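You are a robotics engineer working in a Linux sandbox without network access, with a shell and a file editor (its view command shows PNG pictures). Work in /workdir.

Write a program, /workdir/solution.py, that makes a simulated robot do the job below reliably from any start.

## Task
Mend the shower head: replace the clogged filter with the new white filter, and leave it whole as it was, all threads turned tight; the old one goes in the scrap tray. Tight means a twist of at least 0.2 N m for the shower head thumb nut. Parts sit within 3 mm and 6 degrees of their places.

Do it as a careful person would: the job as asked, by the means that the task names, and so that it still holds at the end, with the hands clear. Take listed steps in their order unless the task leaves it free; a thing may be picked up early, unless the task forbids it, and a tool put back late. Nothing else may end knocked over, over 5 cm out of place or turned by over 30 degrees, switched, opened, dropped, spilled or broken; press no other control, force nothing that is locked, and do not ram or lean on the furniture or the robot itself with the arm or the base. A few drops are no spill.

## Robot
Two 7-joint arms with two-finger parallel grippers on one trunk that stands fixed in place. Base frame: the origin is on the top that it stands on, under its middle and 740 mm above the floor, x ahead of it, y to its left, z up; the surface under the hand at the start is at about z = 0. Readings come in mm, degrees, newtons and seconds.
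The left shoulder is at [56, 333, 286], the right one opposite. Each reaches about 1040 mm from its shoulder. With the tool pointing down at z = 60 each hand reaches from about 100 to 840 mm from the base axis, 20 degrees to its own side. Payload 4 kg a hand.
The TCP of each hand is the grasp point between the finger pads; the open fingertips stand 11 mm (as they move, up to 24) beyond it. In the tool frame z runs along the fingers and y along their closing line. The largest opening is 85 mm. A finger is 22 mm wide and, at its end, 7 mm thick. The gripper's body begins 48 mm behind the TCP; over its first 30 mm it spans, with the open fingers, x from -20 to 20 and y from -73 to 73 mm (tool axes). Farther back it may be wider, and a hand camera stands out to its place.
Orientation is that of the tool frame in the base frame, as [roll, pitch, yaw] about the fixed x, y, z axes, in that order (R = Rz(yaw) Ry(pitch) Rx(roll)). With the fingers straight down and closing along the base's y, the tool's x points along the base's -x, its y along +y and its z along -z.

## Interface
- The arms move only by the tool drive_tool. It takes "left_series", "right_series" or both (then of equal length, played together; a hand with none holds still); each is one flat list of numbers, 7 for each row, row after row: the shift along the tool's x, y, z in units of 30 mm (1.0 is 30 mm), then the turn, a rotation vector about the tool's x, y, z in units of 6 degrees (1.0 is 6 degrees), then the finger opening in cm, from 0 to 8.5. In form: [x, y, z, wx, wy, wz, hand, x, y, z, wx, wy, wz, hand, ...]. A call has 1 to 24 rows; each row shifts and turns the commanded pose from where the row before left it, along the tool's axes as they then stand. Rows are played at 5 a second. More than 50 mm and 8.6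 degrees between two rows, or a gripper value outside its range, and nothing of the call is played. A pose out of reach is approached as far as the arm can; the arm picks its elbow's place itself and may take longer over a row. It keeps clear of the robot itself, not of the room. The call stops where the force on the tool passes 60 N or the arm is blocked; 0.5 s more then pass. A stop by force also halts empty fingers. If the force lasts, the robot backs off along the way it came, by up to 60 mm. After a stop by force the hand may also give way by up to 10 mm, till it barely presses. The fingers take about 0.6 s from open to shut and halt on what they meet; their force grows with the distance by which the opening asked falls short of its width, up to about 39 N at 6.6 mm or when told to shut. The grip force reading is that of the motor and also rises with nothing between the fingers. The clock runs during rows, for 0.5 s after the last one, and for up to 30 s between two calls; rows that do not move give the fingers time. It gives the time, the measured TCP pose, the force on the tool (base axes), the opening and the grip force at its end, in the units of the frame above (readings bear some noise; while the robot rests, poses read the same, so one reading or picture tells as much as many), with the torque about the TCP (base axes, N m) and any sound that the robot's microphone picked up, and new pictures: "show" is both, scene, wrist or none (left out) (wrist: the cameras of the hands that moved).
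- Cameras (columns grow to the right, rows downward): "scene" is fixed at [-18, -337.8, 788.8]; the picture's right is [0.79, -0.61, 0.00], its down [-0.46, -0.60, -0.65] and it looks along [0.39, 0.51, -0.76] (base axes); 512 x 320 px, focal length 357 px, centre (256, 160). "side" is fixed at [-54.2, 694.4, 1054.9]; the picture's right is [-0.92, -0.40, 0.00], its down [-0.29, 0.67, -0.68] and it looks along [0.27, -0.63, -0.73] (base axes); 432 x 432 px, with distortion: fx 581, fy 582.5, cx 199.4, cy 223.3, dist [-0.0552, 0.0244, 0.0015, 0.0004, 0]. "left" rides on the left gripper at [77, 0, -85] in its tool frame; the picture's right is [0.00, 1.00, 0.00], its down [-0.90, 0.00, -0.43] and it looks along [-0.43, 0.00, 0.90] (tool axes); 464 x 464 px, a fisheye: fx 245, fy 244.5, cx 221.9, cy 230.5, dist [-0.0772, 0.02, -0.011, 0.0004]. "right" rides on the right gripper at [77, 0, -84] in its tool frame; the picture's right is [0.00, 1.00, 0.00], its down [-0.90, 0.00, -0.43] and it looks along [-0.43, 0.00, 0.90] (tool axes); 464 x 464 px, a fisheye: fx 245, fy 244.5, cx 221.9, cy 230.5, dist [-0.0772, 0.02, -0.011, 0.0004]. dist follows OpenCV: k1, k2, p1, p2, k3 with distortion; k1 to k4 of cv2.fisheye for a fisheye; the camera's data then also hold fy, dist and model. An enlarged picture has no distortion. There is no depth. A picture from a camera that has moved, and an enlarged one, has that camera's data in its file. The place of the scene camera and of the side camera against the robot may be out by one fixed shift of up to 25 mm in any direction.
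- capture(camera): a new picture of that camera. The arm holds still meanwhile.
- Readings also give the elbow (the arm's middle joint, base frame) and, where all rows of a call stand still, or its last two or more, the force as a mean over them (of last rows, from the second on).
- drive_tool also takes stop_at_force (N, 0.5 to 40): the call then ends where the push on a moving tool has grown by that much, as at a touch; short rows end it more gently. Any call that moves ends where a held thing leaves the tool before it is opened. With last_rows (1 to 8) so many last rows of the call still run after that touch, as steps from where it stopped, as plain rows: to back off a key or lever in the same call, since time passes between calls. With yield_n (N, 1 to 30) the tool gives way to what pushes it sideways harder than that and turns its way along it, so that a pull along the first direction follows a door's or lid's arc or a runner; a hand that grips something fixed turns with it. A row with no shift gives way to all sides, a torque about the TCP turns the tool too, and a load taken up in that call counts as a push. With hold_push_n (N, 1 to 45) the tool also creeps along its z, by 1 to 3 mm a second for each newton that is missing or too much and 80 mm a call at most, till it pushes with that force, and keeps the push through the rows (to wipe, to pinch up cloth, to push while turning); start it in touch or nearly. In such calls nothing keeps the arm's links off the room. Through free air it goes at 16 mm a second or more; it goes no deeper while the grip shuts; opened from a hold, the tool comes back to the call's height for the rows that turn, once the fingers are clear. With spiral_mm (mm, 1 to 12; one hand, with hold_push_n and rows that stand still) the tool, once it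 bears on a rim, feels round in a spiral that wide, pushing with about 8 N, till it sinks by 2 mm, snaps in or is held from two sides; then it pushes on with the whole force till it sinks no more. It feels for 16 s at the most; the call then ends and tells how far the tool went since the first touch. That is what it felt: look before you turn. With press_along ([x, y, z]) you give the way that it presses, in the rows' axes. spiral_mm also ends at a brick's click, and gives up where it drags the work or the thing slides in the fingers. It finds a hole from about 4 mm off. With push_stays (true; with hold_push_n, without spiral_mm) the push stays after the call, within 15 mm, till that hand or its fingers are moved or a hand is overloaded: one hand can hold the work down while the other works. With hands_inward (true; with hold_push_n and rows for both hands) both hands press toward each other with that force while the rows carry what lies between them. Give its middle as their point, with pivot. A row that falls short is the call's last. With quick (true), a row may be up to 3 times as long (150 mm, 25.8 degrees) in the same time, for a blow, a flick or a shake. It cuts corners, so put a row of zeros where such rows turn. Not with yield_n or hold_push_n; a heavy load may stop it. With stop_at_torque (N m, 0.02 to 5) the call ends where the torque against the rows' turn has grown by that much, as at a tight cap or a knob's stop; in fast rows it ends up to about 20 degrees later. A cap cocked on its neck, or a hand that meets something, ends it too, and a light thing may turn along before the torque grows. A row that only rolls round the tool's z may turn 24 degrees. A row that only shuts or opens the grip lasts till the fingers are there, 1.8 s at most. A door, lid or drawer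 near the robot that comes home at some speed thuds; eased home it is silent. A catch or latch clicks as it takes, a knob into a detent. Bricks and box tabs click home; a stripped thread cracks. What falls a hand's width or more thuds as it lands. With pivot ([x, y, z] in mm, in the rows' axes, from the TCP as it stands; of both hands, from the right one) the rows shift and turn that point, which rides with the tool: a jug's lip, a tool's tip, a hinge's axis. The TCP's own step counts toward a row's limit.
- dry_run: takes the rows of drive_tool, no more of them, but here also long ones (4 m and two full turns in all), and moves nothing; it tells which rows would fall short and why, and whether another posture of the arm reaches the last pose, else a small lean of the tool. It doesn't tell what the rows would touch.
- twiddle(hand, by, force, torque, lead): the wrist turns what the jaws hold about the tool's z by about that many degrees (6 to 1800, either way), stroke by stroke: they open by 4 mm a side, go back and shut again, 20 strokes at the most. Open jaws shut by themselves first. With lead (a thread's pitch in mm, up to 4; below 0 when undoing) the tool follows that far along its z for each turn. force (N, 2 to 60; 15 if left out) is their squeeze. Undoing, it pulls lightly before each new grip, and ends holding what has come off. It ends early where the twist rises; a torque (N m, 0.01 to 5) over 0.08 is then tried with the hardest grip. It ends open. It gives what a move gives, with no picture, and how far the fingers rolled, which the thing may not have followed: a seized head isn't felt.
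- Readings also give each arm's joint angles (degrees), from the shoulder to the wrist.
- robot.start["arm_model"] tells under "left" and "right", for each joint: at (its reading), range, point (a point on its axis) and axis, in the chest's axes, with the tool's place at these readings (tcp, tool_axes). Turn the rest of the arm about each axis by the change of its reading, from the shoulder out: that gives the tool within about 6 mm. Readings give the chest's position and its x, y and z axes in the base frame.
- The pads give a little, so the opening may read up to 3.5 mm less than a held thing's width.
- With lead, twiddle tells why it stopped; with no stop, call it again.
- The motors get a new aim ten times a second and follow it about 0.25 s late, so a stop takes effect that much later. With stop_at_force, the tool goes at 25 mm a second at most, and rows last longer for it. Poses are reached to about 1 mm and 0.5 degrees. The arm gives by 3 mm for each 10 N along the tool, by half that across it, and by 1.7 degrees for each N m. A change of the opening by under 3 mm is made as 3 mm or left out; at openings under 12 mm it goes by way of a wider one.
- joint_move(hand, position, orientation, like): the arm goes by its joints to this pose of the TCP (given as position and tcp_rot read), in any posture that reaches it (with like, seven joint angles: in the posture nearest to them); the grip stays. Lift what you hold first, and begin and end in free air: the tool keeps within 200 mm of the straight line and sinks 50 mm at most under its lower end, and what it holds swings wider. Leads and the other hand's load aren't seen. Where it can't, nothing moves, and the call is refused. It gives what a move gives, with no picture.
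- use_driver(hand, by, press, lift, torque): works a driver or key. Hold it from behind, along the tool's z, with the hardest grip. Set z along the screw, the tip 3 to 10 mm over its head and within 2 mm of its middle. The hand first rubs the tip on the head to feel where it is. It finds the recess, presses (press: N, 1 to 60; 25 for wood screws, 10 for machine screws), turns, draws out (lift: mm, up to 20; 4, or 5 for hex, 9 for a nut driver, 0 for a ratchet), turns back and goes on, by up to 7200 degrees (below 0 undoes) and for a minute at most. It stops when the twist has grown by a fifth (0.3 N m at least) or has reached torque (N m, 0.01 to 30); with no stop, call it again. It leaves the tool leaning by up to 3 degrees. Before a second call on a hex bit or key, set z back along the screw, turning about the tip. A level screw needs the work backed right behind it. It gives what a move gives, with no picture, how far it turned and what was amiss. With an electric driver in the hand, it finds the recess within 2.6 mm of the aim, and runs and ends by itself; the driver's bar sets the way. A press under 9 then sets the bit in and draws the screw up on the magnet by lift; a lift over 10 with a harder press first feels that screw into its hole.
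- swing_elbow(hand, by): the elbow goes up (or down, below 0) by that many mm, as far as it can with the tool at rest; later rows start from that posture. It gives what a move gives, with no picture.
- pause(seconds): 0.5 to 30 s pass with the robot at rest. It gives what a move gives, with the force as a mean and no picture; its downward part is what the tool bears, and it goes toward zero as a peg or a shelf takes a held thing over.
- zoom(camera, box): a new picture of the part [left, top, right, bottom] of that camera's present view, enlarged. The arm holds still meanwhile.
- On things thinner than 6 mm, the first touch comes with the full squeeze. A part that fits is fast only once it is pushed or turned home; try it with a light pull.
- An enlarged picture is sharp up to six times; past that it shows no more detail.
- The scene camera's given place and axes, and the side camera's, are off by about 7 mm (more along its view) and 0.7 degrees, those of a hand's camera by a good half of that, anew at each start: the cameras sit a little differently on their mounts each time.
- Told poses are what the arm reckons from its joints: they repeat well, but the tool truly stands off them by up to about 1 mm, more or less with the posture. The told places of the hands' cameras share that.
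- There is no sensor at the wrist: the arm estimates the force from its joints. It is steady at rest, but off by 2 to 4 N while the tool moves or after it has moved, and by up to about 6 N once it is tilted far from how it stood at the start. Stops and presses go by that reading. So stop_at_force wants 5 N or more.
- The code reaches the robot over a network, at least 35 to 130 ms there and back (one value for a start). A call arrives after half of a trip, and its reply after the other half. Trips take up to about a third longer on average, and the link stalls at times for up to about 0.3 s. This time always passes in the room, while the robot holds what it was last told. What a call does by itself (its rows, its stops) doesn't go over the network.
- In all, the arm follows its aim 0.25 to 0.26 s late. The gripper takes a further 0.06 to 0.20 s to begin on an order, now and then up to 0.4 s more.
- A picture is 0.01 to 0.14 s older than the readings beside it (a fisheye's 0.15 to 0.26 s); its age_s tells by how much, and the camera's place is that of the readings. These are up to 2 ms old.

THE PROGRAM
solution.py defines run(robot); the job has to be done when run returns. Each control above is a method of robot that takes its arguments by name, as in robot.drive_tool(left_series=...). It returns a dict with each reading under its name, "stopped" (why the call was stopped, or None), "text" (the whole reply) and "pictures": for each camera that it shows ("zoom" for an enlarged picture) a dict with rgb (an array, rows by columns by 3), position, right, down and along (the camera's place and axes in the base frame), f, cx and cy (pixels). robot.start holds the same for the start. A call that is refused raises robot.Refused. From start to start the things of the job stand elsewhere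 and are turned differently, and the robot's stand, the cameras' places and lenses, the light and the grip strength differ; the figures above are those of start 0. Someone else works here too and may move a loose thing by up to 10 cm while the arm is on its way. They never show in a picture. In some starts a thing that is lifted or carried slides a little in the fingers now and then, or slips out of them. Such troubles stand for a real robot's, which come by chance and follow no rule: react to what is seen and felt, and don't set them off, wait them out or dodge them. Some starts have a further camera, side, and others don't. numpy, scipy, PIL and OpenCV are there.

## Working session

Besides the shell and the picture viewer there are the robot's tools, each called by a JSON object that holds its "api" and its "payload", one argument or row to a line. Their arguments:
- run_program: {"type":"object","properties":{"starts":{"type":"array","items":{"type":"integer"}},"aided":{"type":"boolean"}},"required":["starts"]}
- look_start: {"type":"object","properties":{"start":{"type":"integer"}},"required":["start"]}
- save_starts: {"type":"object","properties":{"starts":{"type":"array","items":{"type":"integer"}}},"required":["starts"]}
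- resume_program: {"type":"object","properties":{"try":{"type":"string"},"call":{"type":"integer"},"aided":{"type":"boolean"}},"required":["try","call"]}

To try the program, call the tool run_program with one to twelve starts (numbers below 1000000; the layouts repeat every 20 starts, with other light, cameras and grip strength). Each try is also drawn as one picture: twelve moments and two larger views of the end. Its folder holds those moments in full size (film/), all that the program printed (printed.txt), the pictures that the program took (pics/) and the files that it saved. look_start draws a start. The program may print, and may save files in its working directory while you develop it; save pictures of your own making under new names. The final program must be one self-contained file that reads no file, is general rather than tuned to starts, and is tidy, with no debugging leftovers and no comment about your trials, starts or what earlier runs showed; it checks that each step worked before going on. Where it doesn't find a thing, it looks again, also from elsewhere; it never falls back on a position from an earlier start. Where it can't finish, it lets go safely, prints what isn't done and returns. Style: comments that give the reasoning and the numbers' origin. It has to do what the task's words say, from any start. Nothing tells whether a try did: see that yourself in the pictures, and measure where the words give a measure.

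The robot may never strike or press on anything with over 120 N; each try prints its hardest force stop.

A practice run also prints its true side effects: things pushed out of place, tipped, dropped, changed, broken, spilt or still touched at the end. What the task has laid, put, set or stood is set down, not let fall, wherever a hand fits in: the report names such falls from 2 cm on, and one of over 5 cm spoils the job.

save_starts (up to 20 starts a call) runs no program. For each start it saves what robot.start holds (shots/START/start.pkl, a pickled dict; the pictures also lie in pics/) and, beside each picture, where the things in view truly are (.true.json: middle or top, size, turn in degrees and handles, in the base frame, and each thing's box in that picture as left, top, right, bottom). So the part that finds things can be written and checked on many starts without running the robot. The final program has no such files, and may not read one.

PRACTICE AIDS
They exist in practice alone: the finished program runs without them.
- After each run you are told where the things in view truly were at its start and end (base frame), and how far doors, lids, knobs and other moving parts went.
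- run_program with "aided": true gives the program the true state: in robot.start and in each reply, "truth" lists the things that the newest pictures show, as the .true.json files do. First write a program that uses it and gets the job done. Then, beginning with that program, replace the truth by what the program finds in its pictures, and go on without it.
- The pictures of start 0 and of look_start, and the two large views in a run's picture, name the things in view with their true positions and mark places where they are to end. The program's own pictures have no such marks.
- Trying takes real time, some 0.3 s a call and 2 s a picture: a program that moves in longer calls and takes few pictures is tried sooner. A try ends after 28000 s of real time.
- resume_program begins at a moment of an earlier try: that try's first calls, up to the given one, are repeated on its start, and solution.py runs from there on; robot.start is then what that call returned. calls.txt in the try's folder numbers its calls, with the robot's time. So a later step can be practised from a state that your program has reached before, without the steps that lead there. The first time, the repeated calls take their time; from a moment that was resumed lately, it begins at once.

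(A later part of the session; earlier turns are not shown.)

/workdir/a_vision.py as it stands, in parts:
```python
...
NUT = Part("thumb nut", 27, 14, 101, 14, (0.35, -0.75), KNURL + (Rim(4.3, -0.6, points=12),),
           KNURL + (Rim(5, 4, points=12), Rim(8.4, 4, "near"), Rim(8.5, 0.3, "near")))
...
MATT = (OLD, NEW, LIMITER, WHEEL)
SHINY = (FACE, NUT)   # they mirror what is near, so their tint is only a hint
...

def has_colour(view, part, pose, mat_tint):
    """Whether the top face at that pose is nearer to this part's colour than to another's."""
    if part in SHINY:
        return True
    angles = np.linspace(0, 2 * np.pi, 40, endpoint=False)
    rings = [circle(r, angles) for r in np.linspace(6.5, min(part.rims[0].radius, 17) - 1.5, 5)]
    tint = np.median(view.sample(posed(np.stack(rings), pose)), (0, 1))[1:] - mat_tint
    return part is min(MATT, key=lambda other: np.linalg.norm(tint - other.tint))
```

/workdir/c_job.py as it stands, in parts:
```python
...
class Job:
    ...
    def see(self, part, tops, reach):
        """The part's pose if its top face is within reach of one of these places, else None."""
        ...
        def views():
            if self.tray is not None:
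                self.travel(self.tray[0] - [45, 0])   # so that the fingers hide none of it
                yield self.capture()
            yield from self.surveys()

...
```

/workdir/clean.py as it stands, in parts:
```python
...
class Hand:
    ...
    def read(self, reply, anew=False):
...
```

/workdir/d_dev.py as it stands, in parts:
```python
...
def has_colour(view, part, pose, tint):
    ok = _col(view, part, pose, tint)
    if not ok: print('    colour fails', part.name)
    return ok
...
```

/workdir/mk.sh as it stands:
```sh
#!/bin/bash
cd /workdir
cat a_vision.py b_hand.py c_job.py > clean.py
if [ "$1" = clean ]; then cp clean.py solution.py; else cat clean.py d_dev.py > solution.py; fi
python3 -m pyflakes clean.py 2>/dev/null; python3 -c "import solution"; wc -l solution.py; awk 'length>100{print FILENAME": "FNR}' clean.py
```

```bash
cd /workdir && cat b_hand.py
```

```text
# ---------------------------------------------------------------------- motion
class Mishap(Exception):
    """A step went wrong; another attempt may mend it."""


def tool_axes(yaw, pitch=0.0):
    """At 0 the fingers point down, with the camera on the far side; pitch raises that side."""
    return rotation([0, 0, yaw]) @ rotation([0, -pitch, 0]) @ np.diag([1.0, -1.0, -1.0])


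def in_range(yaw):
    """The same yaw within the left wrist's range, which is about -220 to 130."""
    return (yaw + 225) % 360 - 225


def fingertips(opening):
    """How far the tips stand beyond the TCP: 11 mm when open, 24 when shut, on an arc."""
    return np.sqrt(57.5 ** 2 - (opening / 2 - 5.5) ** 2) - 33


def clearance(obstacles, tcp, axes, width):
    """The least gap, or below 0 the deepest overlap, between the obstacles' points and the
    hand when it is opened round that width."""
    jaw = width / 2 + 9
    boxes = np.array([[[-11, -jaw - 12, 0], [11, jaw + 12, fingertips(width)]],   # the fingers
                      [[-20, -jaw - 28, -48], [20, jaw + 28, 0]],                 # their links
                      [[-20, -73, -78], [20, 73, -48]],                           # the body
                      [[-45, -50, -320], [45, 50, -78]],                          # the wrist
                      [[0, -30, -120], [105, 30, -60]]])                          # the camera
    points = (obstacles - tcp) @ axes
    gaps = np.maximum(boxes[:, :1] - points, points - boxes[:, 1:])
    return (np.linalg.norm(np.maximum(gaps, 0), axis=-1) + np.minimum(gaps.max(-1), 0)).min()


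class Hand:
    """One arm. It keeps the commanded pose (aim), since each row is a step from there."""

    def __init__(self, robot, side):
        self.robot, self.side, self.opening = robot, side, 85.0
        self.read(robot.start, anew=True)
        self.first = robot.start["pictures"][side], self.at, self.axes

    def read(self, reply, anew=False):
        self.angles = reply[self.side + "_tcp_rot"]
        self.at = np.array(reply[self.side + "_position"], float)
        self.axes = Rotation.from_euler("xyz", self.angles, degrees=True).as_matrix()
        self.width = reply[self.side + "_width"]
        self.twist = reply[self.side + "_moment"][2]
        if anew:
            self.aim_here()

    def aim_here(self):
        """After a stop or a move of the robot's own, the rows go on from where the hand is."""
        self.aim, self.aim_axes = self.at, self.axes
        self.yaw, self.pitch = in_range(self.angles[2]), -10 * round(self.angles[1] / 10)

    def camera(self, mount):
        """The hand's camera where it is now."""
        picture, at, axes = self.first
        turn = self.axes @ axes.T
        told = {name: turn @ picture[name] for name in ("right", "down", "along")}
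        told["position"] = self.at + turn @ (picture["position"] - at)
        return Camera({**picture, **told}, mount)

    def rows(self, goal, axes, count):
        turn = Rotation.from_matrix(self.aim_axes.T @ axes).as_rotvec(degrees=True) / count
        rows = []
        for point in np.linspace(self.aim, goal, count + 1)[1:].round(1):   # as the robot rounds
            shift = self.aim_axes.T @ (point - self.aim)
            rows.append([*shift / 30, *turn / 6, self.opening / 10])
            self.aim, self.aim_axes = point, self.aim_axes @ rotation(turn)
        return rows

    def line(self, goal, step=30, yaw=None, pitch=None):
        """Rows straight to goal, which also take out any stray lean of the tool."""
        self.yaw = self.yaw if yaw is None else yaw
        self.pitch = self.pitch if pitch is None else pitch
        axes = tool_axes(self.yaw, self.pitch)
        turn = np.degrees(Rotation.from_matrix(self.aim_axes.T @ axes).magnitude())
        return self.rows(goal, axes, int(max(np.linalg.norm(goal - self.aim) / step, turn / 7)) + 1)

    def roll(self, yaw, rise=0.0, step=24):
        """Rows about the tool's own axis, in strides short enough to know the way round."""
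        count, rows = int(np.ceil(abs(yaw - self.yaw) / step - 1e-6)), []
        turn = rotation([0, 0, (self.yaw - yaw) / max(count, 1)])
        for goal in np.linspace(self.aim, self.aim + [0, 0, rise], count + 1)[1:]:
            rows += self.rows(goal, self.aim_axes @ turn, 1)
        self.yaw = yaw
        return rows

    def fingers(self, opening):
        self.opening = min(opening, 85.0)
        return self.wait()

    def wait(self, count=1):
        return [[0, 0, 0, 0, 0, 0, self.opening / 10]] * count

    def play(self, rows, **guard):
        """Returns why the rows were cut short, or None."""
        for first in range(0, len(rows), 24):
            series = [float(number) for row in rows[first:first + 24] for number in row]
            reply = self.robot.drive_tool(**{self.side + "_series": series}, **guard)
            self.read(reply, anew=bool(reply["stopped"]))
            if reply["stopped"]:
                return reply["stopped"]
        return None

    def do(self, rows, **guard):
        """Play rows that nothing should stop; a last still row lets the picture catch up."""
        stopped = self.play(rows + self.wait(), **guard)
        if stopped:
            raise Mishap(stopped)

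    def go(self, rows, **guard):
        """Play rows that end in free air, and check that the hand got there."""
        self.do(rows, **guard)
        if np.linalg.norm(self.at - self.aim) > 5:
            self.aim_here()
            raise Mishap("the hand did not get there")
        # Rounding lets the reckoned aim creep off the robot's own, while the measured pose
        # scatters about it; halfway between them is the better guess.
        self.aim = (self.aim + self.at) / 2
        self.aim_axes = Rotation.from_matrix([self.aim_axes, self.axes]).mean().as_matrix()

    def move(self, goal, step=30):
        """Straight to goal; on the way down the hand is slow and stops at what it meets."""
        guard = {"stop_at_force": 20} if goal[2] < self.aim[2] - 3 else {}
        self.go(self.line(goal, step), **guard)

    def move_to_level(self, z, step=30):
        self.move(np.r_[self.aim[:2], z], step)

    def settle(self, goal):
        """Take out the millimetre by which the arm misses its aim."""
        for _ in range(3):
            if np.linalg.norm((goal - self.at)[:2]) < 0.35 and abs(goal[2] - self.at[2]) < 0.7:
                break
            self.move(self.aim + goal - self.at)

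    def press(self, z, step=2.0, give=2.0):
        """Go down to z, or till the hand lags its aim by give.

        The arm yields 1 mm to about 3 N, so the lag feels a touch far better than the
        force estimate does, and the step bounds the force.
        """
        while self.at[2] > z + 0.4 and self.at[2] - self.aim[2] < give:
            self.do(self.line(self.aim - [0, 0, min(step, self.at[2] - z + 0.3)]))
```

```bash
cd /workdir && sed -n 1,420p c_job.py
```

```text
# ------------------------------------------------------------------------- job
ATTEMPTS = 6     # at each step
TRAVEL = 170.0   # at this height of the TCP the tallest held part clears the head by 13 mm
SURVEY = 330.0   # from here the hand camera sees the whole mat
SHOULDER = np.array([56.0, 333.0])   # the left one; the right one is opposite
FOLDED = 240.0   # low down, the elbow's range lets the hand come this near to the shoulder
NUT_YAWS = (-150.0, 90.0)   # the wrist's free range over the head
TRIAL_LIFT = 8.0   # about half the depth of the holder's socket
STROKE = PITCH * 240 / 360  # the nut's way in one such stroke
# Yaw and pitch in which a toppled part is taken and left: a quarter turn apart, and as far
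# as the camera and the wrist can dip toward the mat.
TIPPING = (-90.0, -30.0), (-90.0, 60.0)


def grasp_height(part, foot):
    """The TCP's height with the tips 2 mm over the part's foot, or 18 mm down a tall one."""
    return foot + max(2, part.height - 18) + fingertips(part.width)


def pinch_place(centre, width, axes):
    """The TCP's place with the fingers' ends, at their lower corner, 9 mm under centre."""
    end = axes @ [-16 * axes[2, 0], 0, fingertips(width)]
    return np.r_[centre[:2], max(centre[2] - 9, MAT_TOP + 3)] - end


def pinch_room(obstacles, centre, width, stance):
    axes = tool_axes(*stance)
    return clearance(obstacles, pinch_place(centre, width, axes), axes, width)


def plain_grip(part, middle, up, obstacles):
    """How to move a fallen part from above so that its axis comes to lie across x.

    Returns the width to pinch, and the yaw and pitch in which to take it and to leave it.
    """
    lying, bearing, grips = abs(up[2]) < 0.7, np.degrees(np.arctan2(up[1], up[0])), []
    for turn in range(0, 360, 90 if lying else 30):
        by_ends, take = lying and turn % 180, (in_range(bearing + turn), 0)
        width = part.height if by_ends else part.width
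        # Room counts most, then a grip square to the lean, then the middle of the wrist's range.
        merit = (min(pinch_room(obstacles, middle, width, take), 10)
                 - 2 * abs(np.sin(np.radians(turn))) - (abs(take[0] + 45) / 140) ** 8)
        grips.append((merit, width, take, (0 if by_ends else -90, 0)))
    return max(grips)[1:]


def column(xy, radius, top):
    """Points on an upright cylinder's side."""
    angles = np.linspace(0, 2 * np.pi, int(radius) + 4, endpoint=False)
    return np.concatenate([circle(radius, angles, z) + [*xy, 0] for z in np.arange(top, 0, -10)])


class Job:
    def __init__(self, robot):
        self.robot, self.hand = robot, Hand(robot, "left")
        self.mount = np.zeros(6)
        self.mat = self.mat_tint = self.head = self.tray = self.posture = None
        self.places = {}   # the middle of each part's top face where it was last at rest
        self.blocked = []  # spots where setting a part down has failed
        self.held = None   # the part in the fingers
        self.hold = None   # the middle of its top face from the TCP, in the tool's axes

    def steps(self):
        yield "find the head, the tray and the white filter", self.prepare
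        for part in (NUT, FACE, WHEEL, LIMITER):
            yield f"take off the {part.name}", partial(self.bring, part, self.park)
        yield "lay the clogged filter in the scrap tray", partial(self.bring, OLD, self.scrap)
        for part in (NEW, LIMITER, WHEEL, FACE):
            yield f"put on the {part.name}", partial(self.bring, part, self.stack)
        yield "screw the thumb nut tight", partial(self.bring, NUT, self.fasten)
        yield "check the head and the tray", self.review

    # ---- looking

    def capture(self, side="left"):
        mount = self.mount if side == "left" else np.zeros(6)
        return View(self.robot.capture(camera=side)["pictures"][side], mount)

    def look(self, points, radius):
        """An enlarged picture of everything within radius of these points."""
        camera = self.hand.camera(self.mount)
        ring = circle(radius, np.arange(12) * np.pi / 6)
        pixels = camera.project(np.atleast_2d(points)[:, None] + ring).reshape(-1, 2)
        size = camera.told["rgb"].shape[0]
        side = int(min(np.ptp(pixels, axis=0).max() + 2, size))
        left, top = np.clip((pixels.min(0) + pixels.max(0) - side) / 2, 0, size - side)
        box = [int(left), int(top), int(left) + side, int(top) + side]
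        return View(self.robot.zoom(camera="left", box=box)["pictures"]["zoom"], self.mount)

    def see(self, part, tops, reach):
        """The part's pose if its top face is within reach of one of these places, else None."""
        tops = np.atleast_2d(tops)
        view = self.look(np.r_[tops, tops - [0, 0, part.height]], part.width / 2 + reach + 4)
        pose, support, _ = match(view, part.rims, tops, reach)
        # A true fit finds over 0.6 of its edges even with the stud and fingers in the way.
        # Between the fingers a sheen washes the colour out, but there the part is known.
        known = part is self.held or has_colour(view, part, pose, self.mat_tint)
        return pose if support > 0.55 and known else None

    def along_stud(self, lowest, highest):
        return [np.r_[self.head, z] for z in np.arange(lowest, highest + 1, 2)]

    def body_is_down(self):
        """Whether the body has stayed in its holder and not come up with the filter."""
        tops = self.along_stud(PLATE_TOP, PLATE_TOP + 14)
        return match(self.look(tops, 34), PLATE_RIMS, tops, 1.5).pose[2] < PLATE_TOP + 3

    def face_is_down(self):
        """Whether the spray face is seen to have stayed down and not come up with the nut."""
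        halfway = np.r_[self.head, seated_top(FACE) + TRIAL_LIFT / 2]
        jets = find_jets(self.look(halfway, 40), halfway)
        return jets is not None and jets_level(jets) < halfway[2] - 0.5

    def on_stud(self, top):
        return np.linalg.norm(top[:2] - self.head) < 5 and top[2] > PLATE_TOP

    def surveys(self):
        """Wide pictures from several sides, so that nothing stays hidden behind the head."""
        for x, y in ((-30, -60), (-30, -260), (-30, 160), (70, 0)):
            self.take_posture()
            self.travel(self.mat[:2] + [x, y], z=SURVEY)
            yield self.capture()

    def guesses(self, part):
        """Where to look for a part, the likeliest first, and how far round."""
        on_stud = self.along_stud(seated_top(part), STUD_TOP + part.mouth), 3
        last = self.places.get(part)
        if last is not None:
            yield on_stud if self.on_stud(last) else ([last], 15)
        level = MAT_TOP + part.height / 2
        others = [top - [0, 0, other.height / 2] for other, top in self.places.items()
                  if other is not part] + [np.r_[self.head, PLATE_TOP]]
        for view in self.surveys():
            taken = np.array([view.at_height(middle, level) for middle in others])
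            free = [middle for middle in likely_places(view, part, level, self.mat, self.mat_tint)
                    if np.linalg.norm(taken - middle, axis=1).min() > 20
                    and np.linalg.norm(middle[:2] - SHOULDER) > FOLDED]
            for middle in free[:3]:
                yield [middle + [0, 0, part.height / 2]], 15
            yield on_stud

    def locate(self, part):
        """Find the part and end with the hand over it; returns the middle of its top face."""
        for tops, reach in self.guesses(part):
            self.travel(tops[0][:2])
            pose = self.see(part, tops, reach)
            if pose is not None:
                self.places[part] = pose[:3]
                return pose[:3]
        raise Mishap(f"the {part.name} is not to be seen")

    def locate_tray(self):
        """Look afresh, since it is loose: from near its last place first, then from above."""
        def views():
            if self.tray is not None:
                self.travel(self.tray[0] - [45, 0])   # so that the fingers hide none of it
                yield self.capture()
            yield from self.surveys()

        for view in views():
            tray = find_tray(view, self.mat, MAT_SIZE / 2 + 100, self.mat_tint)
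            if tray is not None:
                self.tray = tray
                return
        raise Mishap("the scrap tray is not to be seen")

    def prepare(self):
        right = Hand(self.robot, "right")
        views = [View(self.robot.start["pictures"][side], self.mount) for side in ("left", "right")]
        for _ in range(3):
            self.mat = find_mat(views)
            if self.mat is not None:
                break
            for hand in (self.hand, right):
                hand.move(hand.aim + [0, 0, 60])
            views = [self.capture(side) for side in ("left", "right")]
        else:
            raise Mishap("the work mat is not to be seen")

        # The right hand swings about its shoulder to beyond the mat's end, out of the way.
        aside = np.array([450, self.mat[1] - 500, 350])
        old, new = (complex(*(point[:2] - SHOULDER * [1, -1])) for point in (right.aim, aside))
        right.do(right.line(aside, yaw=right.yaw + np.angle(new / old, deg=True)))
        self.find_head()
        self.places = {part: np.r_[self.head, seated_top(part)]
                       for part in (OLD, LIMITER, WHEEL, FACE, NUT)}
        self.locate_tray()
        self.locate(NEW)   # nothing comes apart before the new filter is known to be there

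    def find_head(self):
        """Find the brass nut amid the ring of jets, and calibrate the camera on that ring."""
        for view in self.surveys():
            points = plane(self.mat, MAT_SIZE / 2 - 20, 10)
            self.mat_tint = np.median(view.sample(points)[view.covers(points)], 0)[1:]
            nuts, faces = (likely_places(view, part, seated_top(FACE), self.mat, self.mat_tint)
                           for part in (NUT, FACE))   # a sheen can wash the brass out
            for near in nuts[:2] + faces[:2]:
                jets = find_jets(self.look(near, 50), near)
                if jets is not None and self.calibrate_on(jets):
                    return
        raise Mishap("the shower head is not to be seen")

    def calibrate_on(self, first):
        # Turning the wrist parts the camera's shift from the head's place; changing the
        # height parts its tilt from its shift.
        sightings, centre = [first], first.centre
        for x, z, yaw in ((-35, 210, 0), (0, 160, 90), (0, 160, -150), (0, 160, -60), (0, 145, 0)):
            self.travel(centre[:2] + [x, 0], yaw, z=z)
            jets = find_jets(self.look(centre, 42), centre)
            if jets is not None:
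                sightings.append(jets)
                centre = np.mean([jets.centre for jets in sightings[1:]], 0)
        if len(sightings) < 5:
            return False
        mount, head, error = calibrate(sightings)
        if error < 0.6:   # the arm's own poses scatter by about 0.3 mm
            self.mount, self.head = mount, head
        return error < 0.6

    # ---- getting about

    def take_posture(self):
        """Go high over the mat, always with the same joint angles, for the elbow wanders.

        With the camera on the far side the wrist can turn both ways over the head.
        """
        hand = self.hand
        hand.play(hand.line(np.r_[hand.aim[:2], SURVEY]))
        like = {"like": self.posture} if self.posture else {}
        above = [float(self.mat[0] - 30), float(self.mat[1] - 60), SURVEY]
        reply = self.robot.joint_move(hand="left", position=above, orientation=[180, 0, 0], **like)
        hand.read(reply, anew=True)
        self.posture = self.posture or reply["left_joint angles"]

    def travel(self, xy, yaw=0.0, pitch=0.0, z=TRAVEL):
        """Up, round, across and down."""
        hand = self.hand
        level = max(z, TRAVEL)
        rows = hand.line(np.r_[hand.aim[:2], level], 25) if hand.aim[2] < level - 1 else []
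        if hand.pitch and yaw != hand.yaw:
            rows += hand.line(hand.aim, pitch=0)
        hand.go(rows + hand.roll(yaw) + hand.line(np.r_[xy, level], pitch=pitch))
        if z < level:
            hand.move_to_level(z)

    def obstacles(self, but):
        """Points on all that stands about."""
        holder = plane(np.r_[self.head, HOLDER_TOP], HOLDER_WIDTH / 2, 5)
        things = [column(self.head, FACE.width / 2, PLATE_TOP), column(self.head, 4, STUD_TOP)]
        things += [column(top[:2], part.width / 2, top[2])
                   for part, top in self.places.items() if part is not but]
        things += [column(spot[:2], 10, MAT_TOP) for spot in self.blocked]
        middle, bearing = self.tray
        grid = plane([0, 0, 0], 10, 1)
        rim = grid[abs(grid).max(-1) == 10] * [*TRAY_SIZE / 20, 0] @ rotation([0, 0, bearing]).T
        # The leaflet leans back by 36 degrees from just behind the mat's far edge.
        leaflet = plane([0, 0, 0], (130, 240), 10) @ rotation([0, 54, 0])
        things += [holder, rim + [*middle, TRAY_RIM],
                   leaflet + self.mat + [MAT_SIZE[0] / 2 + 76, 0, 96]]
        return np.concatenate([points.reshape(-1, 3) for points in things])

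    def free_spot(self, part, stances=((0, 0),)):
        """The spot on the mat nearest to the head with room for the hand at each yaw and pitch."""
        obstacles = self.obstacles(part)
        spots = plane(self.mat, MAT_SIZE / 2 - 50, 10).reshape(-1, 3)
        # The half of the mat without the tray comes first.
        side = np.sign(self.head[1] - self.tray[0][1])
        cost = np.linalg.norm(spots[:, :2] - self.head - [40, 100 * side], axis=1)
        for spot in spots[np.argsort(cost)]:
            room = np.linalg.norm(obstacles[:, :2] - spot[:2], axis=1).min()
            # It has to stay within reach even if someone moves it by 10 cm.
            if room > 65 and np.linalg.norm(spot[:2] - SHOULDER) > FOLDED + 100 and all(
                    pinch_room(obstacles, spot, part.width, stance) > 15 for stance in stances):
                return spot
        raise Mishap("there is no room on the mat")

    # ---- taking and leaving

    def bring(self, part, deliver):
        """Fetch the part and deliver it; after a mishap, free the hand and begin again."""
        for attempt in range(ATTEMPTS):
            try:
                if attempt:
                    self.let_go()
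                    self.take_posture()
                    self.stand_up(part)
                self.fetch(part)
                return deliver()
            except Mishap as mishap:
                print(f"Trouble with the {part.name}: {mishap}")
        raise Mishap(f"{ATTEMPTS} attempts at the {part.name} have failed")

    def holding(self):
        """The jaws are told 13 mm less than a part's width, so it keeps them well open."""
        return self.held is not None and self.hand.width > self.hand.opening + 6

    def held_top(self):
        return self.hand.at + self.hand.axes @ self.hold

    def level_for(self, top):
        """The TCP's height at which the held part's top face is at that height."""
        return top + self.hold[2]

    def inspect(self):
        """See how the part sits in the fingers now, for it may have slid."""
        if not self.holding():
            raise Mishap("it is not in the fingers")
        pose = self.see(self.held, self.held_top() + np.outer(range(-6, 5, 2), [0, 0, 1]), 5)
        if pose is None:
            raise Mishap("it has shifted in the fingers")
        self.hold = self.hand.axes.T @ (pose[:3] - self.hand.at)
        return pose

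    def fetch(self, part):
        hand = self.hand
        top = self.locate(part)
        foot, yaw = top[2] - part.height, 0
        if self.on_stud(top):
            foot = part.seat if foot < part.seat + 2 else foot
        else:
            # Turns of 30 degrees keep the wheel's vanes and the nut's flats as they were.
            obstacles, foot = self.obstacles(part), max(foot, MAT_TOP if foot > 3 else 0)
            tcp = np.r_[top[:2], grasp_height(part, foot)]
            yaw = max(range(-120, 91, 30), key=lambda yaw: min(
                clearance(obstacles, tcp, tool_axes(yaw), part.width), 15) - abs(yaw) / 100)
        level = grasp_height(part, foot)
        hand.go(hand.fingers(part.width + 18) + hand.roll(yaw))
        hand.move(np.r_[top[:2], level + max(30, part.height)])
        top = self.see(part, top, 6)   # a last look, from near
        if top is None:
            raise Mishap("it has been moved")
        hand.move(np.r_[top[:2], level], 5)
        hand.settle(np.r_[top[:2], level])
        self.shut_on(part, foot)
        if self.on_stud(top):
            self.draw_off()
        else:
            hand.move_to_level(level + 15, 8)
        self.inspect()

    def shut_on(self, part, foot):
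        hand = self.hand
        hand.do(hand.fingers(part.width - 13))
        self.held, self.hold = part, np.array([0, 0, hand.at[2] - foot - part.height])
        if abs(hand.width - part.width) > 4.5:   # the pads give by 3.5 mm at most
            raise Mishap("the fingers did not close on it")

    def draw_off(self):
        """Bring the gripped part up clear of the stud."""
        if self.held is NUT:
            self.unscrew()
        elif self.held in (OLD, NEW):
            self.twist_off()
        self.hand.move_to_level(self.level_for(STUD_TOP + 8 + self.held.height), 8)

    def twist_off(self):
        """The filter grips the stud harder than the loose body weighs, so a straight pull
        would lift the body out of its holder. Twisting turns that friction sideways."""
        hand = self.hand
        hand.do(hand.roll(-45, step=12))
        for _ in range(16):
            lifted = not self.body_is_down()
            if not lifted and self.held_top()[2] - self.held.height > STUD_TOP - 5:
                return
            # A lifted body sinks back under twisting alone; its socket is 17 mm deep.
            rise = 0 if lifted else 4
            hand.do(hand.roll(45, rise, 12) + hand.roll(-45, rise, 12))
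        hand.press(self.level_for(seated_top(self.held)), step=4)
        raise Mishap("it does not come off the stud")

    def release(self):
        hand = self.hand
        if self.holding():
            self.places[self.held] = self.held_top()
        opening = self.held.width + 12 if self.held else hand.opening
        self.held = None
        hand.do(hand.fingers(opening))
        hand.move_to_level(max(hand.aim[2], TRAVEL), 20)

    def set_down(self, spot, yaw=0.0):
        """Lower the held part till it bears on the surface at spot, and let it go there."""
        hand, height = self.hand, self.held.height
        self.travel(spot[:2] - (tool_axes(yaw) @ self.hold)[:2], yaw)
        self.blocked.append(spot)   # till it has proved free
        hand.move_to_level(self.level_for(spot[2] + height + 10))
        hand.press(self.level_for(spot[2] + height - 2), step=3)
        if not self.holding():
            raise Mishap("it is not in the fingers")
        if self.held_top()[2] > spot[2] + height + 6:
            raise Mishap("something is in the way")
        self.blocked.pop()
        self.release()

    def park(self):
        part = self.held
        self.set_down(self.free_spot(part))
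        self.locate(part)

    def let_go(self):
        """Free the hand: a part on the stud stays there, any other is set down on the mat."""
        for _ in range(3):
            if not self.holding():
                break
            top = self.held_top()
            if self.on_stud(top) and top[2] - self.held.mouth < STUD_TOP - 1.5:
                break
            with contextlib.suppress(Mishap):
                return self.set_down(self.free_spot(self.held))
        self.release()

    def in_tray(self):
        self.locate_tray()
        middle, bearing = self.tray
        offset = (self.locate(OLD)[:2] - middle) @ rotation([0, 0, bearing])[:2, :2]
        return np.all(abs(offset) < TRAY_SIZE / 2 - 15)

    def scrap(self):
        self.locate_tray()
```

```bash
cd /workdir && sed -n 420,1000p c_job.py
```

```text
        self.locate_tray()
        self.inspect()
        middle, bearing = self.tray
        self.set_down(np.r_[middle, TRAY_FLOOR], (bearing + 90) % 180 - 90)   # jaws lengthwise
        if not self.in_tray():
            raise Mishap("it is not in the tray")

    # ---- standing a fallen part up

    def examine(self, part, near):
        """The part's middle and the way its top faces, if it rests anyhow near there, else None."""
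        foot, roughs, views = np.r_[near[:2], MAT_TOP], [], []
        away = in_range(np.angle(complex(*(foot[:2] - self.head)), deg=True))
        for yaw in np.clip(away, -150, 60) + [-45, 45]:   # the camera's side; the head hides none
            self.travel(foot[:2], yaw)
            roughs += rough_rests(self.look(foot, 120), part, foot)
            views.append(self.look(foot + [0, 0, part.height / 2], part.width / 2 + 25))
        (pose, support, _), up = fine_rest(views, part, roughs)
        middle = middle_of(part, pose)
        is_body = np.linalg.norm(middle[:2] - self.head) < 15   # it is as wide as the spray face
        if support < 0.55 or is_body or not has_colour(views[-1], part, pose, self.mat_tint):
            return None
        return middle, up

    def locate_fallen(self, part):
        """Like locate, for a part that may have toppled: its middle and the way its top faces."""
        for tops, reach in self.guesses(part):
            if self.on_stud(tops[0]):
                self.travel(self.head)
                pose = self.see(part, tops, reach)
                rest = None if pose is None else (middle_of(part, pose), np.array([0, 0, 1]))
            else:
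                rest = self.examine(part, tops[0])
            if rest is not None:
                self.places[part] = rest[0] + [0, 0, part.height / 2]
                return rest
        raise Mishap(f"the {part.name} is not to be seen")

    def stand_up(self, part):
        """Tip the part over, a quarter turn at a time, till it stands upright."""
        for _ in range(8):
            middle, up = self.locate_fallen(part)
            if up[2] > 0.99:   # within 8 degrees
                return
            spot, obstacles = self.free_spot(part, TIPPING), self.obstacles(part)
            # The tipping jaws close along x, so the part's axis has to lie across that.
            ready = abs(up[0]) < 0.4 and np.linalg.norm((middle - spot)[:2]) < 70
            if ready and pinch_room(obstacles, middle, part.width, TIPPING[0]) > 10:
                self.shift(part, middle, part.width, *TIPPING, spot)
            else:
                self.shift(part, middle, *plain_grip(part, middle, up, obstacles), spot)
        raise Mishap("it does not stand up")

    def shift(self, part, centre, width, take, leave, spot):
        """Pinch a part across that width and lay it at spot; take and leave are yaw and pitch."""
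        hand = self.hand
        tcp = pinch_place(centre, width, tool_axes(*take))
        self.travel(tcp[:2], *take)
        hand.do(hand.fingers(width + 18))
        hand.move(tcp)
        hand.do(hand.fingers(max(width - 13, 0)))
        within = hand.axes.T @ (centre - hand.at)
        self.held, self.hold = part, within - [0, 0, part.height / 2]
        if not self.holding():
            raise Mishap("the fingers did not close on it")
        goal = spot - tool_axes(*leave) @ within
        self.travel(goal[:2], *leave)
        # Whether the part or a finger comes down first, it is within this reach of the centre.
        hand.move_to_level(goal[2] + np.hypot(part.width, part.height) / 2 + 8)
        hand.press(goal[2] + part.height / 2 - 2, step=3)
        self.release()
        self.places[part] = spot + [0, 0, part.height]

    # ---- building up

    def find_tip(self, offset):
        """The stud's tip, seen past the held part; the body has a millimetre of play."""
        self.travel(self.head + offset)
        guess = np.r_[self.head, STUD_TOP]
        pose, support, _ = match(self.look(guess, 16), TIP_RIMS, guess, 4, firm=30)
        return pose[:3] if support > 0.5 else None

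    def bring_over(self, tip):
        """Put the mouth of the held part's bore right over the tip, at the present height."""
        pose = self.inspect()
        # A bore of 9.1 mm on a stud of 8 binds at about 5 degrees.
        if np.hypot(*pose[3:]) > 3.5:
            raise Mishap("it sits askew in the fingers")
        mouth = posed(np.array([0, 0, -self.held.mouth]), pose)
        self.hand.settle(self.hand.at + np.r_[(tip - mouth)[:2], 0])

    def enter(self):
        """Lead the held part's bore onto the stud."""
        hand, part = self.hand, self.held
        for offset in ([-35, 0], [-25, 0], [-45, 10], [-35, -10]):
            tip = self.find_tip(offset)
            if tip is None:
                continue
            self.bring_over(tip)
            hand.move_to_level(self.level_for(STUD_TOP + 6 + part.height), 8)
            hand.press(self.level_for(STUD_TOP + 5 + part.mouth), step=8)
            self.bring_over(tip)
            hand.press(self.level_for(STUD_TOP - 7 + part.mouth))
            # The nut meets its thread 3 mm down the tip; a miss ends on top of the tip.
            if self.held_top()[2] - part.mouth < STUD_TOP - 1.5:
                return
        raise Mishap("it does not go onto the stud")

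    def seated(self, part):
        top = self.locate(part)
        return self.on_stud(top) and abs(top[2] - seated_top(part)) < 2

    def stack(self):
        hand, part = self.hand, self.held
        self.enter()
        # The filter is a push fit and gets up to 25 N; the others slide.
        hand.press(self.level_for(seated_top(part) - 2), step=5, give=8 if part is NEW else 2.5)
        hand.move_to_level(hand.at[2] - 0.5)   # ease off, or the hand would sink as it opens
        self.release()
        if not self.seated(part):
            raise Mishap("it is not down on its seat")

    # ---- the nut

    def take_nut(self, foot, yaw):
        hand = self.hand
        self.held = None
        hand.do(hand.fingers(NUT.width + 9) + hand.roll(yaw)
                + hand.line(np.r_[self.head, grasp_height(NUT, foot)]))
        self.shut_on(NUT, foot)

    def unscrew(self):
        """Turn the nut off, stroke by stroke.

        A nut that is off its thread may topple from opening jaws, so near the thread's end
        a trial lift comes before each new grip. The loose head is too light to be felt.
        """
        hand = self.hand
        for _ in range(20):
            hand.do(hand.roll(NUT_YAWS[1], STROKE))
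            foot = max(self.inspect()[2] - NUT.height, NUT.seat)
            if foot > THREAD_START - 2:
                hand.move_to_level(hand.aim[2] + TRIAL_LIFT, 3)
                if self.face_is_down():
                    return
                hand.move_to_level(hand.aim[2] - TRIAL_LIFT, 3)
            self.take_nut(foot, NUT_YAWS[0])
        raise Mishap("it does not come off the thread")

    def fasten(self):
        hand = self.hand
        self.enter()
        # A little back first, so that the nut lies square in the thread's start.
        hand.do(hand.roll(NUT_YAWS[1]))
        for stroke in range(16):
            # Going down a little faster than the thread keeps about 2 N on the nut.
            hand.play(hand.roll(NUT_YAWS[0], -STROKE - 0.6) + hand.wait(), stop_at_torque=0.35)
            foot = self.inspect()[2] - NUT.height
            if foot < NUT.seat + 1.6:
                return self.tighten()
            if stroke == 5 and foot > THREAD_START - 1.5:
                break
            self.take_nut(foot, NUT_YAWS[1])
        raise Mishap("it does not run down the thread")

    def bears_twist(self):
        """Whether the nut stands a twist that is safely over the 0.2 N m asked for.

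        The wrist's torque estimate wanders by 0.2 N m as the arm moves. But when the jaws
        open the arm stays put, so the drop in the reading is what the nut really bore.
        """
        hand = self.hand
        self.take_nut(NUT.seat + 0.5, 30)
        slack = hand.twist
        # The first 6 degrees only take up the holder's play. The jaws slip over the nut's
        # eight corners and bite on its flats, which come round twice in 90 degrees.
        for yaw in range(22, -70, -2):
            hand.do(hand.roll(yaw, step=4) + hand.wait())
            loaded = hand.twist
            if loaded - slack > 0.35:
                hand.do(hand.fingers(NUT.width + 9) + hand.wait(2))
                slack = hand.twist
                if loaded - slack > 0.3:
                    return True   # and no new grip, for shutting on a corner turns it back
                self.shut_on(NUT, NUT.seat + 0.5)
        return False

    def tighten(self):
        self.places[NUT] = np.r_[self.head, seated_top(NUT)]
        for _ in range(4):
            self.take_nut(NUT.seat + 0.5, 30)
            reply = self.robot.twiddle(hand="left", by=720, torque=0.35, lead=PITCH)
            self.hand.read(reply, anew=True)
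            if self.bears_twist():
                self.release()
                if not self.seated(NUT):
                    raise Mishap("it is tight before it is home")
                return
        raise Mishap("it does not get tight")

    def review(self):
        self.take_posture()
        if not self.in_tray():
            self.bring(OLD, self.scrap)
        self.travel(self.head - [0, 60], z=SURVEY)


def run(robot):
    job = Job(robot)
    steps = list(job.steps())
    for done, (_, step) in enumerate(steps):
        try:
            step()
        except (Mishap, robot.Refused) as trouble:
            print(f"Stopped: {trouble}")
            try:
                job.let_go()
            except (Mishap, robot.Refused) as more:
                print(f"The hand could not be freed: {more}")
            print("Not done: " + "; ".join(name for name, _ in steps[done:]))
            return
    print("Done: the white filter is in, the nut is tight and the clogged filter is in the tray.")
```

```bash
cd /workdir && python3 - <<'E'
import re
a=open('a_vision.py').read()
a=a.replace('''def has_colour(view, part, pose, mat_tint):
    """Whether the top face at that pose is nearer to this part's colour than to another's."""
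    if part in SHINY:
        return True
''','''def has_colour(view, part, pose, mat_tint, among=MATT):
    """False if the part is among these and the top face there looks more like another of them."""
    if part not in among:
        return True
''')
a=a.replace("return part is min(MATT, key=lambda other: np.linalg.norm(tint - other.tint))","return part is min(among, key=lambda other: np.linalg.norm(tint - other.tint))")
open('a_vision.py','w').write(a)
c=open('c_job.py').read()
c=c.replace('''    def see(self, part, tops, reach):
        """The part's pose if its top face is within reach of one of these places, else None."""
''','''    def see(self, part, tops, reach, least=0.55):
        """The part's pose if its top face is within reach of one of these places, else None."""
''')
c=c.replace("return pose if support > 0.55 and known else None","return pose if support > least and known else None")
c=c.replace("yaw = max(range(-120, 91, 30), key=lambda yaw: min(","yaw = max(range(-210, 120, 30), key=lambda yaw: min(")
c=c.replace("top = self.see(part, top, 6)   # a last look, from near","top = self.see(part, top, 6, least=0.45)   # a last look; a neighbour may hide half of it")
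c=c.replace('''        if support < 0.55 or is_body or not has_colour(views[-1], part, pose, self.mat_tint):
            return None
        return middle, up
''','''        # The nut's outline fits many a corner, so it has to look like brass from one side.
        tinted = any(has_colour(view, part, pose, self.mat_tint, MATT + (NUT,)) for view in views)
        return (middle, up) if support > 0.55 and tinted and not is_body else None
''')
open('c_job.py','w').write(c)
E
./mk.sh && python3 mock.py | tail -5; cat d_dev.py; cat e_drop.py; cat mkres.py
```

```text
1258 solution.py


# ======================= DEV ONLY
import pickle, traceback
np.set_printoptions(suppress=True, precision=2, linewidth=220)
DEV = dict(log=[], rep=None, n=0)
import builtins
def print(*a):
    with open('log.txt', 'a') as f: builtins.print(*a, file=f)
    if str(a[0]).startswith(('Trouble', 'Stopped', 'Not done', 'Done', 'The hand')): builtins.print('#%d' % DEV['n'], *a)
def _short(rep, only=None):
    out = []
    for t in rep.get('truth') or []:
        if 'centre' in t and not any(k in t['name'] for k in ('leaflet', 'board')):
            out.append('%s %s z%s tilt%s' % (t['name'].replace('shower head ', ''), t['centre'][:2], t['foot_top_z'], t['tilt']))
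    return ' | '.join(out)
class Spy:
    def __init__(s, robot): s._r = robot
    def __getattr__(s, name):
        f = getattr(s._r, name)
        if name not in ('drive_tool', 'zoom', 'capture', 'twiddle', 'joint_move', 'pause', 'swing_elbow'): return f
        def call(**kw):
            rep = f(**kw); DEV['n'] += 1; DEV['rep'] = rep
            if name in ('zoom', 'capture'):
                pic = dict(list(rep['pictures'].values())[0]); pic['png'] = cv2.imencode('.jpg', pic.pop('rgb')[..., ::-1], [cv2.IMWRITE_JPEG_QUALITY, 97])[1].tobytes()
                job = DEV['job']
                DEV['log'].append(dict(n=DEV['n'], pic=pic, truth=rep.get('truth'), mount=job.mount, tint=job.mat_tint, head=job.head, mat=job.mat, posture=job.posture, at=job.hand.at, axes=job.hand.axes, tag=[f.name for f in traceback.extract_stack()[-5:-1]], fits=[]))
                s_ = _short(rep)
                if s_ and s_ != DEV.get('last'): print('      truth:', s_)
                DEV['last'] = s_
            else:
                extra = [l for l in rep['text'].split('\n') if l and not l.startswith(('left_', 'right_', 'chest', 'clock', 'left joints allow', 'right joints allow'))]
                who = [f.name for f in traceback.extract_stack()[:-1] if f.name not in ('play', 'do', 'go', 'move', 'move_to_level', 'call')][-2:]
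                print('  #%d t%.0f %s at %s aim %s yaw %.0f w %.1f g %.0f F %s Mz %.2f %s %s' % (DEV['n'], rep['clock'], '>'.join(who), rep['left_position'], DEV['job'].hand.aim, rep['left_tcp_rot'][2], rep['left_width'], rep['left_grip_force'], rep['left_contact_force'], rep['left_moment'][2], ('STOP ' + rep['stopped']) if rep['stopped'] else '', extra if extra else ''), ('q %s' % np.round(rep['left_joint angles']).astype(int)) if who[-1] in ('travel', 'take_posture') else '')
            return rep
        return call
_fit, _cal, _run, _col = fit_rims, calibrate, run, has_colour
def fit_rims(view, rims, top, firm=0.1):
    fit = _fit(view, rims, top, firm)
    name = [p.name.replace('white ', '') for p in MATT + SHINY if p.rims == rims] or ['tip' if rims == TIP_RIMS else 'plate' if rims == PLATE_RIMS else 'rest%d' % len(rims)]
    if name[-1][:4] != 'rest': print('    fit[%d] %s %s sup %.2f lead %d' % (len(DEV['log']) - 1, name[-1], *fit))
    DEV['log'][-1]['fits'].append((name[-1], fit.pose, fit.support))
    return fit
_fine = fine_rest
def fine_rest(views, part, rough):
    fit, up = _fine(views, part, rough); print('    REST[%d]' % (len(DEV['log']) - 1), part.name, middle_of(part, fit.pose), 'up', up, 'sup %.2f' % fit.support); return fit, up
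def has_colour(view, part, pose, tint):
    ok = _col(view, part, pose, tint)
    if not ok: print('    colour fails', part.name)
    return ok
_lev = jets_level
def jets_level(j):
    z = _lev(j); print('    jets %.1f (%d)' % (z, len(j.angles))); return z
def calibrate(s):
    r = _cal(s); print('    cal', len(s), [len(j.angles) for j in s], r); return r
_Job = Job
class Job(_Job):
    def __init__(s, robot):
        super().__init__(robot); DEV['job'] = s
    def steps(s):
        for name, step in super().steps():
            def f(name=name, step=step):
                print('=====', name, 'call', DEV['n']); step()
                pickle.dump(DEV['log'], open('log.pkl', 'wb'))
            yield name, f
def run(robot):
    try: _run(Spy(robot))
    finally: pickle.dump(DEV['log'], open('log.pkl', 'wb'))
def drop(job, part, rng, lo=18, hi=55):
    hand = job.hand
    job.fetch(part)
    a = rng.uniform(0, 2 * np.pi); d = np.array([np.cos(a), np.sin(a)])
    spot = job.head + d * rng.uniform(lo, hi + part.width / 2 - 15)
    b = rng.uniform(0, 2 * np.pi); v = np.array([np.cos(b), np.sin(b)])
    job.travel(spot - 75 * v)
    rows = hand.line(np.r_[spot - 45 * v, TRAVEL], 31)
    hand.opening = part.width + 12
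    rows += hand.line(np.r_[spot + 45 * v, TRAVEL], 31)
    hand.play(rows + hand.wait(6)); job.held = None
    job.take_posture(); job.capture()
    t = truth_of(part.name)
    builtins.print('#%d' % DEV['n'], part.name, 'aimed', (spot - job.head).round(), '->', t and (np.round(t['centre'][:2] - job.head), t['foot_top_z'], 'tilt', t['tilt']))
def body(job, seed, names):
    rng = np.random.default_rng(seed)
    for part in [globals()[n] for n in names]:
        try: drop(job, part, rng)
        except Mishap as m:
            builtins.print('#%d' % DEV['n'], 'mishap in drop', m); job.let_go(); job.take_posture(); continue
        for k in range(2):
            try:
                job.stand_up(part); job.fetch(part); job.park()
                builtins.print('#%d' % DEV['n'], '   parked', truth_of(part.name)); break
            except Mishap as m:
                builtins.print('#%d' % DEV['n'], '   mishap', m); job.let_go(); job.take_posture()
        pickle.dump(DEV['log'], open('log.pkl', 'wb'))
"""mkres.py RUN CALL BODYFILE [k=v ...]: solution.py = dev build + state of RUN at CALL + body(job)."""
import sys,pickle,subprocess,numpy as np
run,call,body=sys.argv[1],int(sys.argv[2]),sys.argv[3]
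subprocess.run(['./mk.sh'])
L=pickle.load(open(f'runs/{run}/log.pkl','rb'));e=L[-1]
places={}
for x in L:
    if x['n']<=call or not places:
        for t in x['truth'] or []:
            if 'centre' in t: places[t['name'].replace('shower head ','')]=[*t['centre'][:2],t['foot_top_z'][1]]
posture=e.get('posture')
if posture is None:
    import re
    q=[l for l in open(f'runs/{run}/log.txt') if 'take_posture' in l][1]
    posture=[float(v) for v in re.search(r'q \[(.*?)\]',q)[1].split()]
st=dict(mount=list(map(float,e['mount'])),tint=list(map(float,e['tint'])),head=list(map(float,e['head'])),mat=list(map(float,e['mat'])),places=places,posture=posture)
args={k:eval(v) for k,v in (a.split('=') for a in sys.argv[4:])}
open('solution.py','a').write(f'''

STATE = {st!r}
ARGS = {args!r}
def truth_of(name):
    for t in DEV['rep'].get('truth') or []:
        if name in t['name'] and 'centre' in t: return t
def run(robot):
    spy = Spy(robot)
    start = dict(robot.pause(seconds=0.5)); start['pictures'] = robot.capture(camera='left')['pictures']
    spy.start = start
    job = Job(spy)
    job.mount, job.mat_tint, job.head, job.mat = (np.array(STATE[k]) for k in ('mount', 'tint', 'head', 'mat'))
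    job.posture = STATE['posture']
    job.places = {{p: np.array(STATE['places'][p.name]) for p in MATT + SHINY if p.name in STATE['places']}}
    job.tray = (np.array(STATE['places']['scrap tray'][:2]), 0.0)
    job.hand.opening = min(job.hand.width, 85)
    try: body(job, **ARGS)
    finally: pickle.dump(DEV['log'], open('log.pkl', 'wb'))
'''+open(body).read())Traceback (most recent call last):
  File "/workdir/mock.py", line 75, in <module>
    for i in (0,1,5,9,19,3): go(i)
                             ~~^^^
  File "/workdir/mock.py", line 73, in go
    S.run(r);S.Job.free_spot=old
    ~~~~~^^^
  File "/workdir/clean.py", line 1181, in run
    step()
    ~~~~^^
  File "/workdir/clean.py", line 838, in bring
    self.fetch(part)
    ~~~~~~~~~~^^^^^^
  File "/workdir/clean.py", line 880, in fetch
    top = self.see(part, top, 6, least=0.45)   # a last look; a neighbour may hide half of it
TypeError: go.<locals>.see() got an unexpected keyword argument 'least'
```

```bash
cd /workdir && sed -i 's/def has_colour(view, part, pose, tint):/def has_colour(view, part, pose, tint, among=MATT):/; s/ok = _col(view, part, pose, tint)/ok = _col(view, part, pose, tint, among)/' d_dev.py && grep -n "def see" mock.py && sed -i -E 's/def see\((.*)\):/def see(\1,least=0):/' mock.py && ./mk.sh && python3 mock.py | tail -8; cat mock.py | head -80
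```

```text
60:    def see(job,part,tops,reach):
1258 solution.py
Done: the white filter is in, the nut is tight and the clogged filter is in the tray.
5 [280. 160.] t 622 calls 306 pics 95 [array([110., 100.]), array([110.,   0.]), array([120., 180.]), array([110., 270.])] 
Done: the white filter is in, the nut is tight and the clogged filter is in the tray.
9 [280. 110.] t 618 calls 306 pics 95 [array([90., 90.]), array([120., 180.]), array([110.,  10.]), array([ 90., -80.])] 
Done: the white filter is in, the nut is tight and the clogged filter is in the tray.
19 [330. 260.] t 621 calls 306 pics 95 [array([ 70., 105.]), array([120.,  35.]), array([ 50., 185.]), array([120., 235.])] 
Done: the white filter is in, the nut is tight and the clogged filter is in the tray.
3 [330. 160.] t 620 calls 306 pics 95 [array([65., 95.]), array([115., 165.]), array([105.,  25.]), array([ 65., 255.])] 
"""Kinematic mock: checks row limits and the program's logic, with vision replaced by the model's truth."""
import sys,pickle,json,glob,numpy as np
from scipy.spatial.transform import Rotation as Rot
import clean as S
np.set_printoptions(suppress=True,precision=1)
class Refused(Exception): pass
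class R:
    Refused=Refused
    def __init__(s,i):
        s.start=pickle.load(open(f'shots/{i}/start.pkl','rb'));T={}
        for f in glob.glob(f'shots/{i}/pics/*.true.json'):
            for t in json.load(open(f))['things']:
                if 'centre' in t: T[t['name']]=np.array(t['centre'])
        s.H=T['shower head thumb nut'][:2];s.tray=T['scrap tray'][:2]
        s.top={p:np.r_[s.H,S.seated_top(p)] for p in S.MATT+S.SHINY};s.top[S.NEW]=T['white filter']+[0,0,6]
        s.p={k:np.array(s.start[k+'_position']) for k in('left','right')};s.at=dict(s.p)
        s.R={k:Rot.from_euler('xyz',s.start[k+'_tcp_rot'],degrees=True).as_matrix() for k in s.p}
        s.w=85.;s.held=None;s.t=0;s.n=0;s.pics=0;s.M=0
    def rep(s,stopped=None):
        d=dict(stopped=stopped,clock=s.t,text='')
        for k in s.p:
            d[k+'_position']=list(s.at[k].round(1));d[k+'_tcp_rot']=list(Rot.from_matrix(s.R[k]).as_euler('xyz',degrees=True).round(1))
            d[k+'_width']=s.held.width-.5 if s.held else s.w;d[k+'_moment']=[0,0,s.M if s.held else 0];d[k+'_contact_force']=[0,0,0];d[k+'_grip_force']=0;d[k+'_joint angles']=[0]*7
        return d
    def floor(s,part,xy):
        if np.linalg.norm(xy-s.H)<5: return s.nutfoot if part is S.NUT else part.seat
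        return 13 if np.linalg.norm(xy-s.tray)<30 else 9
    nutfoot=101.
    def drive_tool(s,left_series=None,right_series=None,**kw):
        k='left' if left_series else 'right';rows=np.reshape(left_series or right_series,(-1,7));assert 1<=len(rows)<=24;s.n+=1;s.t+=.6
        for r in rows:
            d,w=r[:3]*30,r[3:6]*6;s.t+=.2
            rollonly=np.hypot(*w[:2])<1e-3 and np.linalg.norm(d)<1.51
            assert np.linalg.norm(d)<=50 and np.linalg.norm(w)<=(24.0001 if rollonly else 8.6) and 0<=r[6]<=8.5,(d,w)
            s.p[k]=s.p[k]+s.R[k]@d;s.R[k]=s.R[k]@Rot.from_rotvec(w,degrees=True).as_matrix();s.at[k]=s.p[k].copy()
            if k=='right':continue
            if abs(s.w-r[6]*10)>1:s.t+=.6
            s.w=r[6]*10
            if s.held and s.w>s.held.width: s.held=None
            if not s.held:
                for p,t in s.top.items():
                    if np.linalg.norm(t[:2]-s.p[k][:2])<6 and abs(S.grasp_height(p,t[2]-p.height)-s.p[k][2])<4 and s.w<p.width: s.held=p;s.off=t-s.p[k]
            else:
                t=s.p[k]+s.off
                if s.held is S.NUT and np.linalg.norm(t[:2]-s.H)<5 and t[2]-14<110.5:
                    s.nutfoot=min(109,s.nutfoot-w[2]/360*1.25);s.M=s.M*(abs(w[2])<.01)
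                    if s.nutfoot<101: s.nutfoot=101;s.M=.4
                    if s.nutfoot<109: t[2]=s.nutfoot+14
                t[2]=max(t[2],s.floor(s.held,t[:2])+s.held.height);s.top[s.held]=t;s.at[k]=t-s.off
        return s.rep()
    def joint_move(s,hand,position,orientation,like=None):
        s.p[hand]=np.array(position);s.at[hand]=s.p[hand];s.R[hand]=Rot.from_euler('xyz',orientation,degrees=True).as_matrix();s.t+=9;return s.rep()
    def twiddle(s,**kw): s.nutfoot=101;s.top[S.NUT][2]=115;s.held=None;s.w=36;s.t+=25;return s.rep('tight')
    def zoom(s,camera,box):
        assert 0<=box[0]<box[2]<=464 and 0<=box[1]<box[3]<=464,box;s.pics+=1
        return dict(pictures=dict(zoom=s.start['pictures']['left']))
    def capture(s,camera): s.pics+=1;return dict(pictures=s.start['pictures'])
def go(i):
    r=R(i)
    def see(job,part,tops,reach,least=0):
        tops=np.atleast_2d(tops);job.look(np.r_[tops,tops-[0,0,part.height]],part.width/2+reach+4)
        t=r.top[part];return np.r_[t,0,0] if np.linalg.norm(tops-t,axis=1).min()<reach+2 else None
    def find_head(job):
        next(job.surveys());job.head=r.H;job.mat_tint=np.zeros(2)
        for x,z,yaw in((-35,210,0),(0,160,90),(0,160,-150),(0,160,-60),(0,145,0)): job.travel(r.H+[x,0],yaw,z);job.look(np.r_[r.H,101],42)
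    S.Job.face_is_down=lambda job:r.nutfoot>=109
    S.Job.see=see;S.Job.find_head=find_head
    S.find_tray=lambda *a:(r.tray,180.);S.likely_places=lambda v,p,*a:[r.top[p]-[0,0,p.height/2]]
    S.match=lambda v,rims,g,reach,firm=0:S.Fit(np.r_[np.atleast_2d(g)[0],0,0],.9,10)
    old=S.Job.free_spot
    def fs(job,part): q=old(job,part);spots.append(q[:2]-r.H);return q
    spots=[];S.Job.free_spot=fs
    S.run(r);S.Job.free_spot=old
    print(i,r.H,'t %.0f calls %d pics %d'%(r.t,r.n,r.pics),spots,{p.name:t[2].round(1) for p,t in r.top.items()} if i==0 else '')
for i in (0,1,5,9,19,3): go(i)
```

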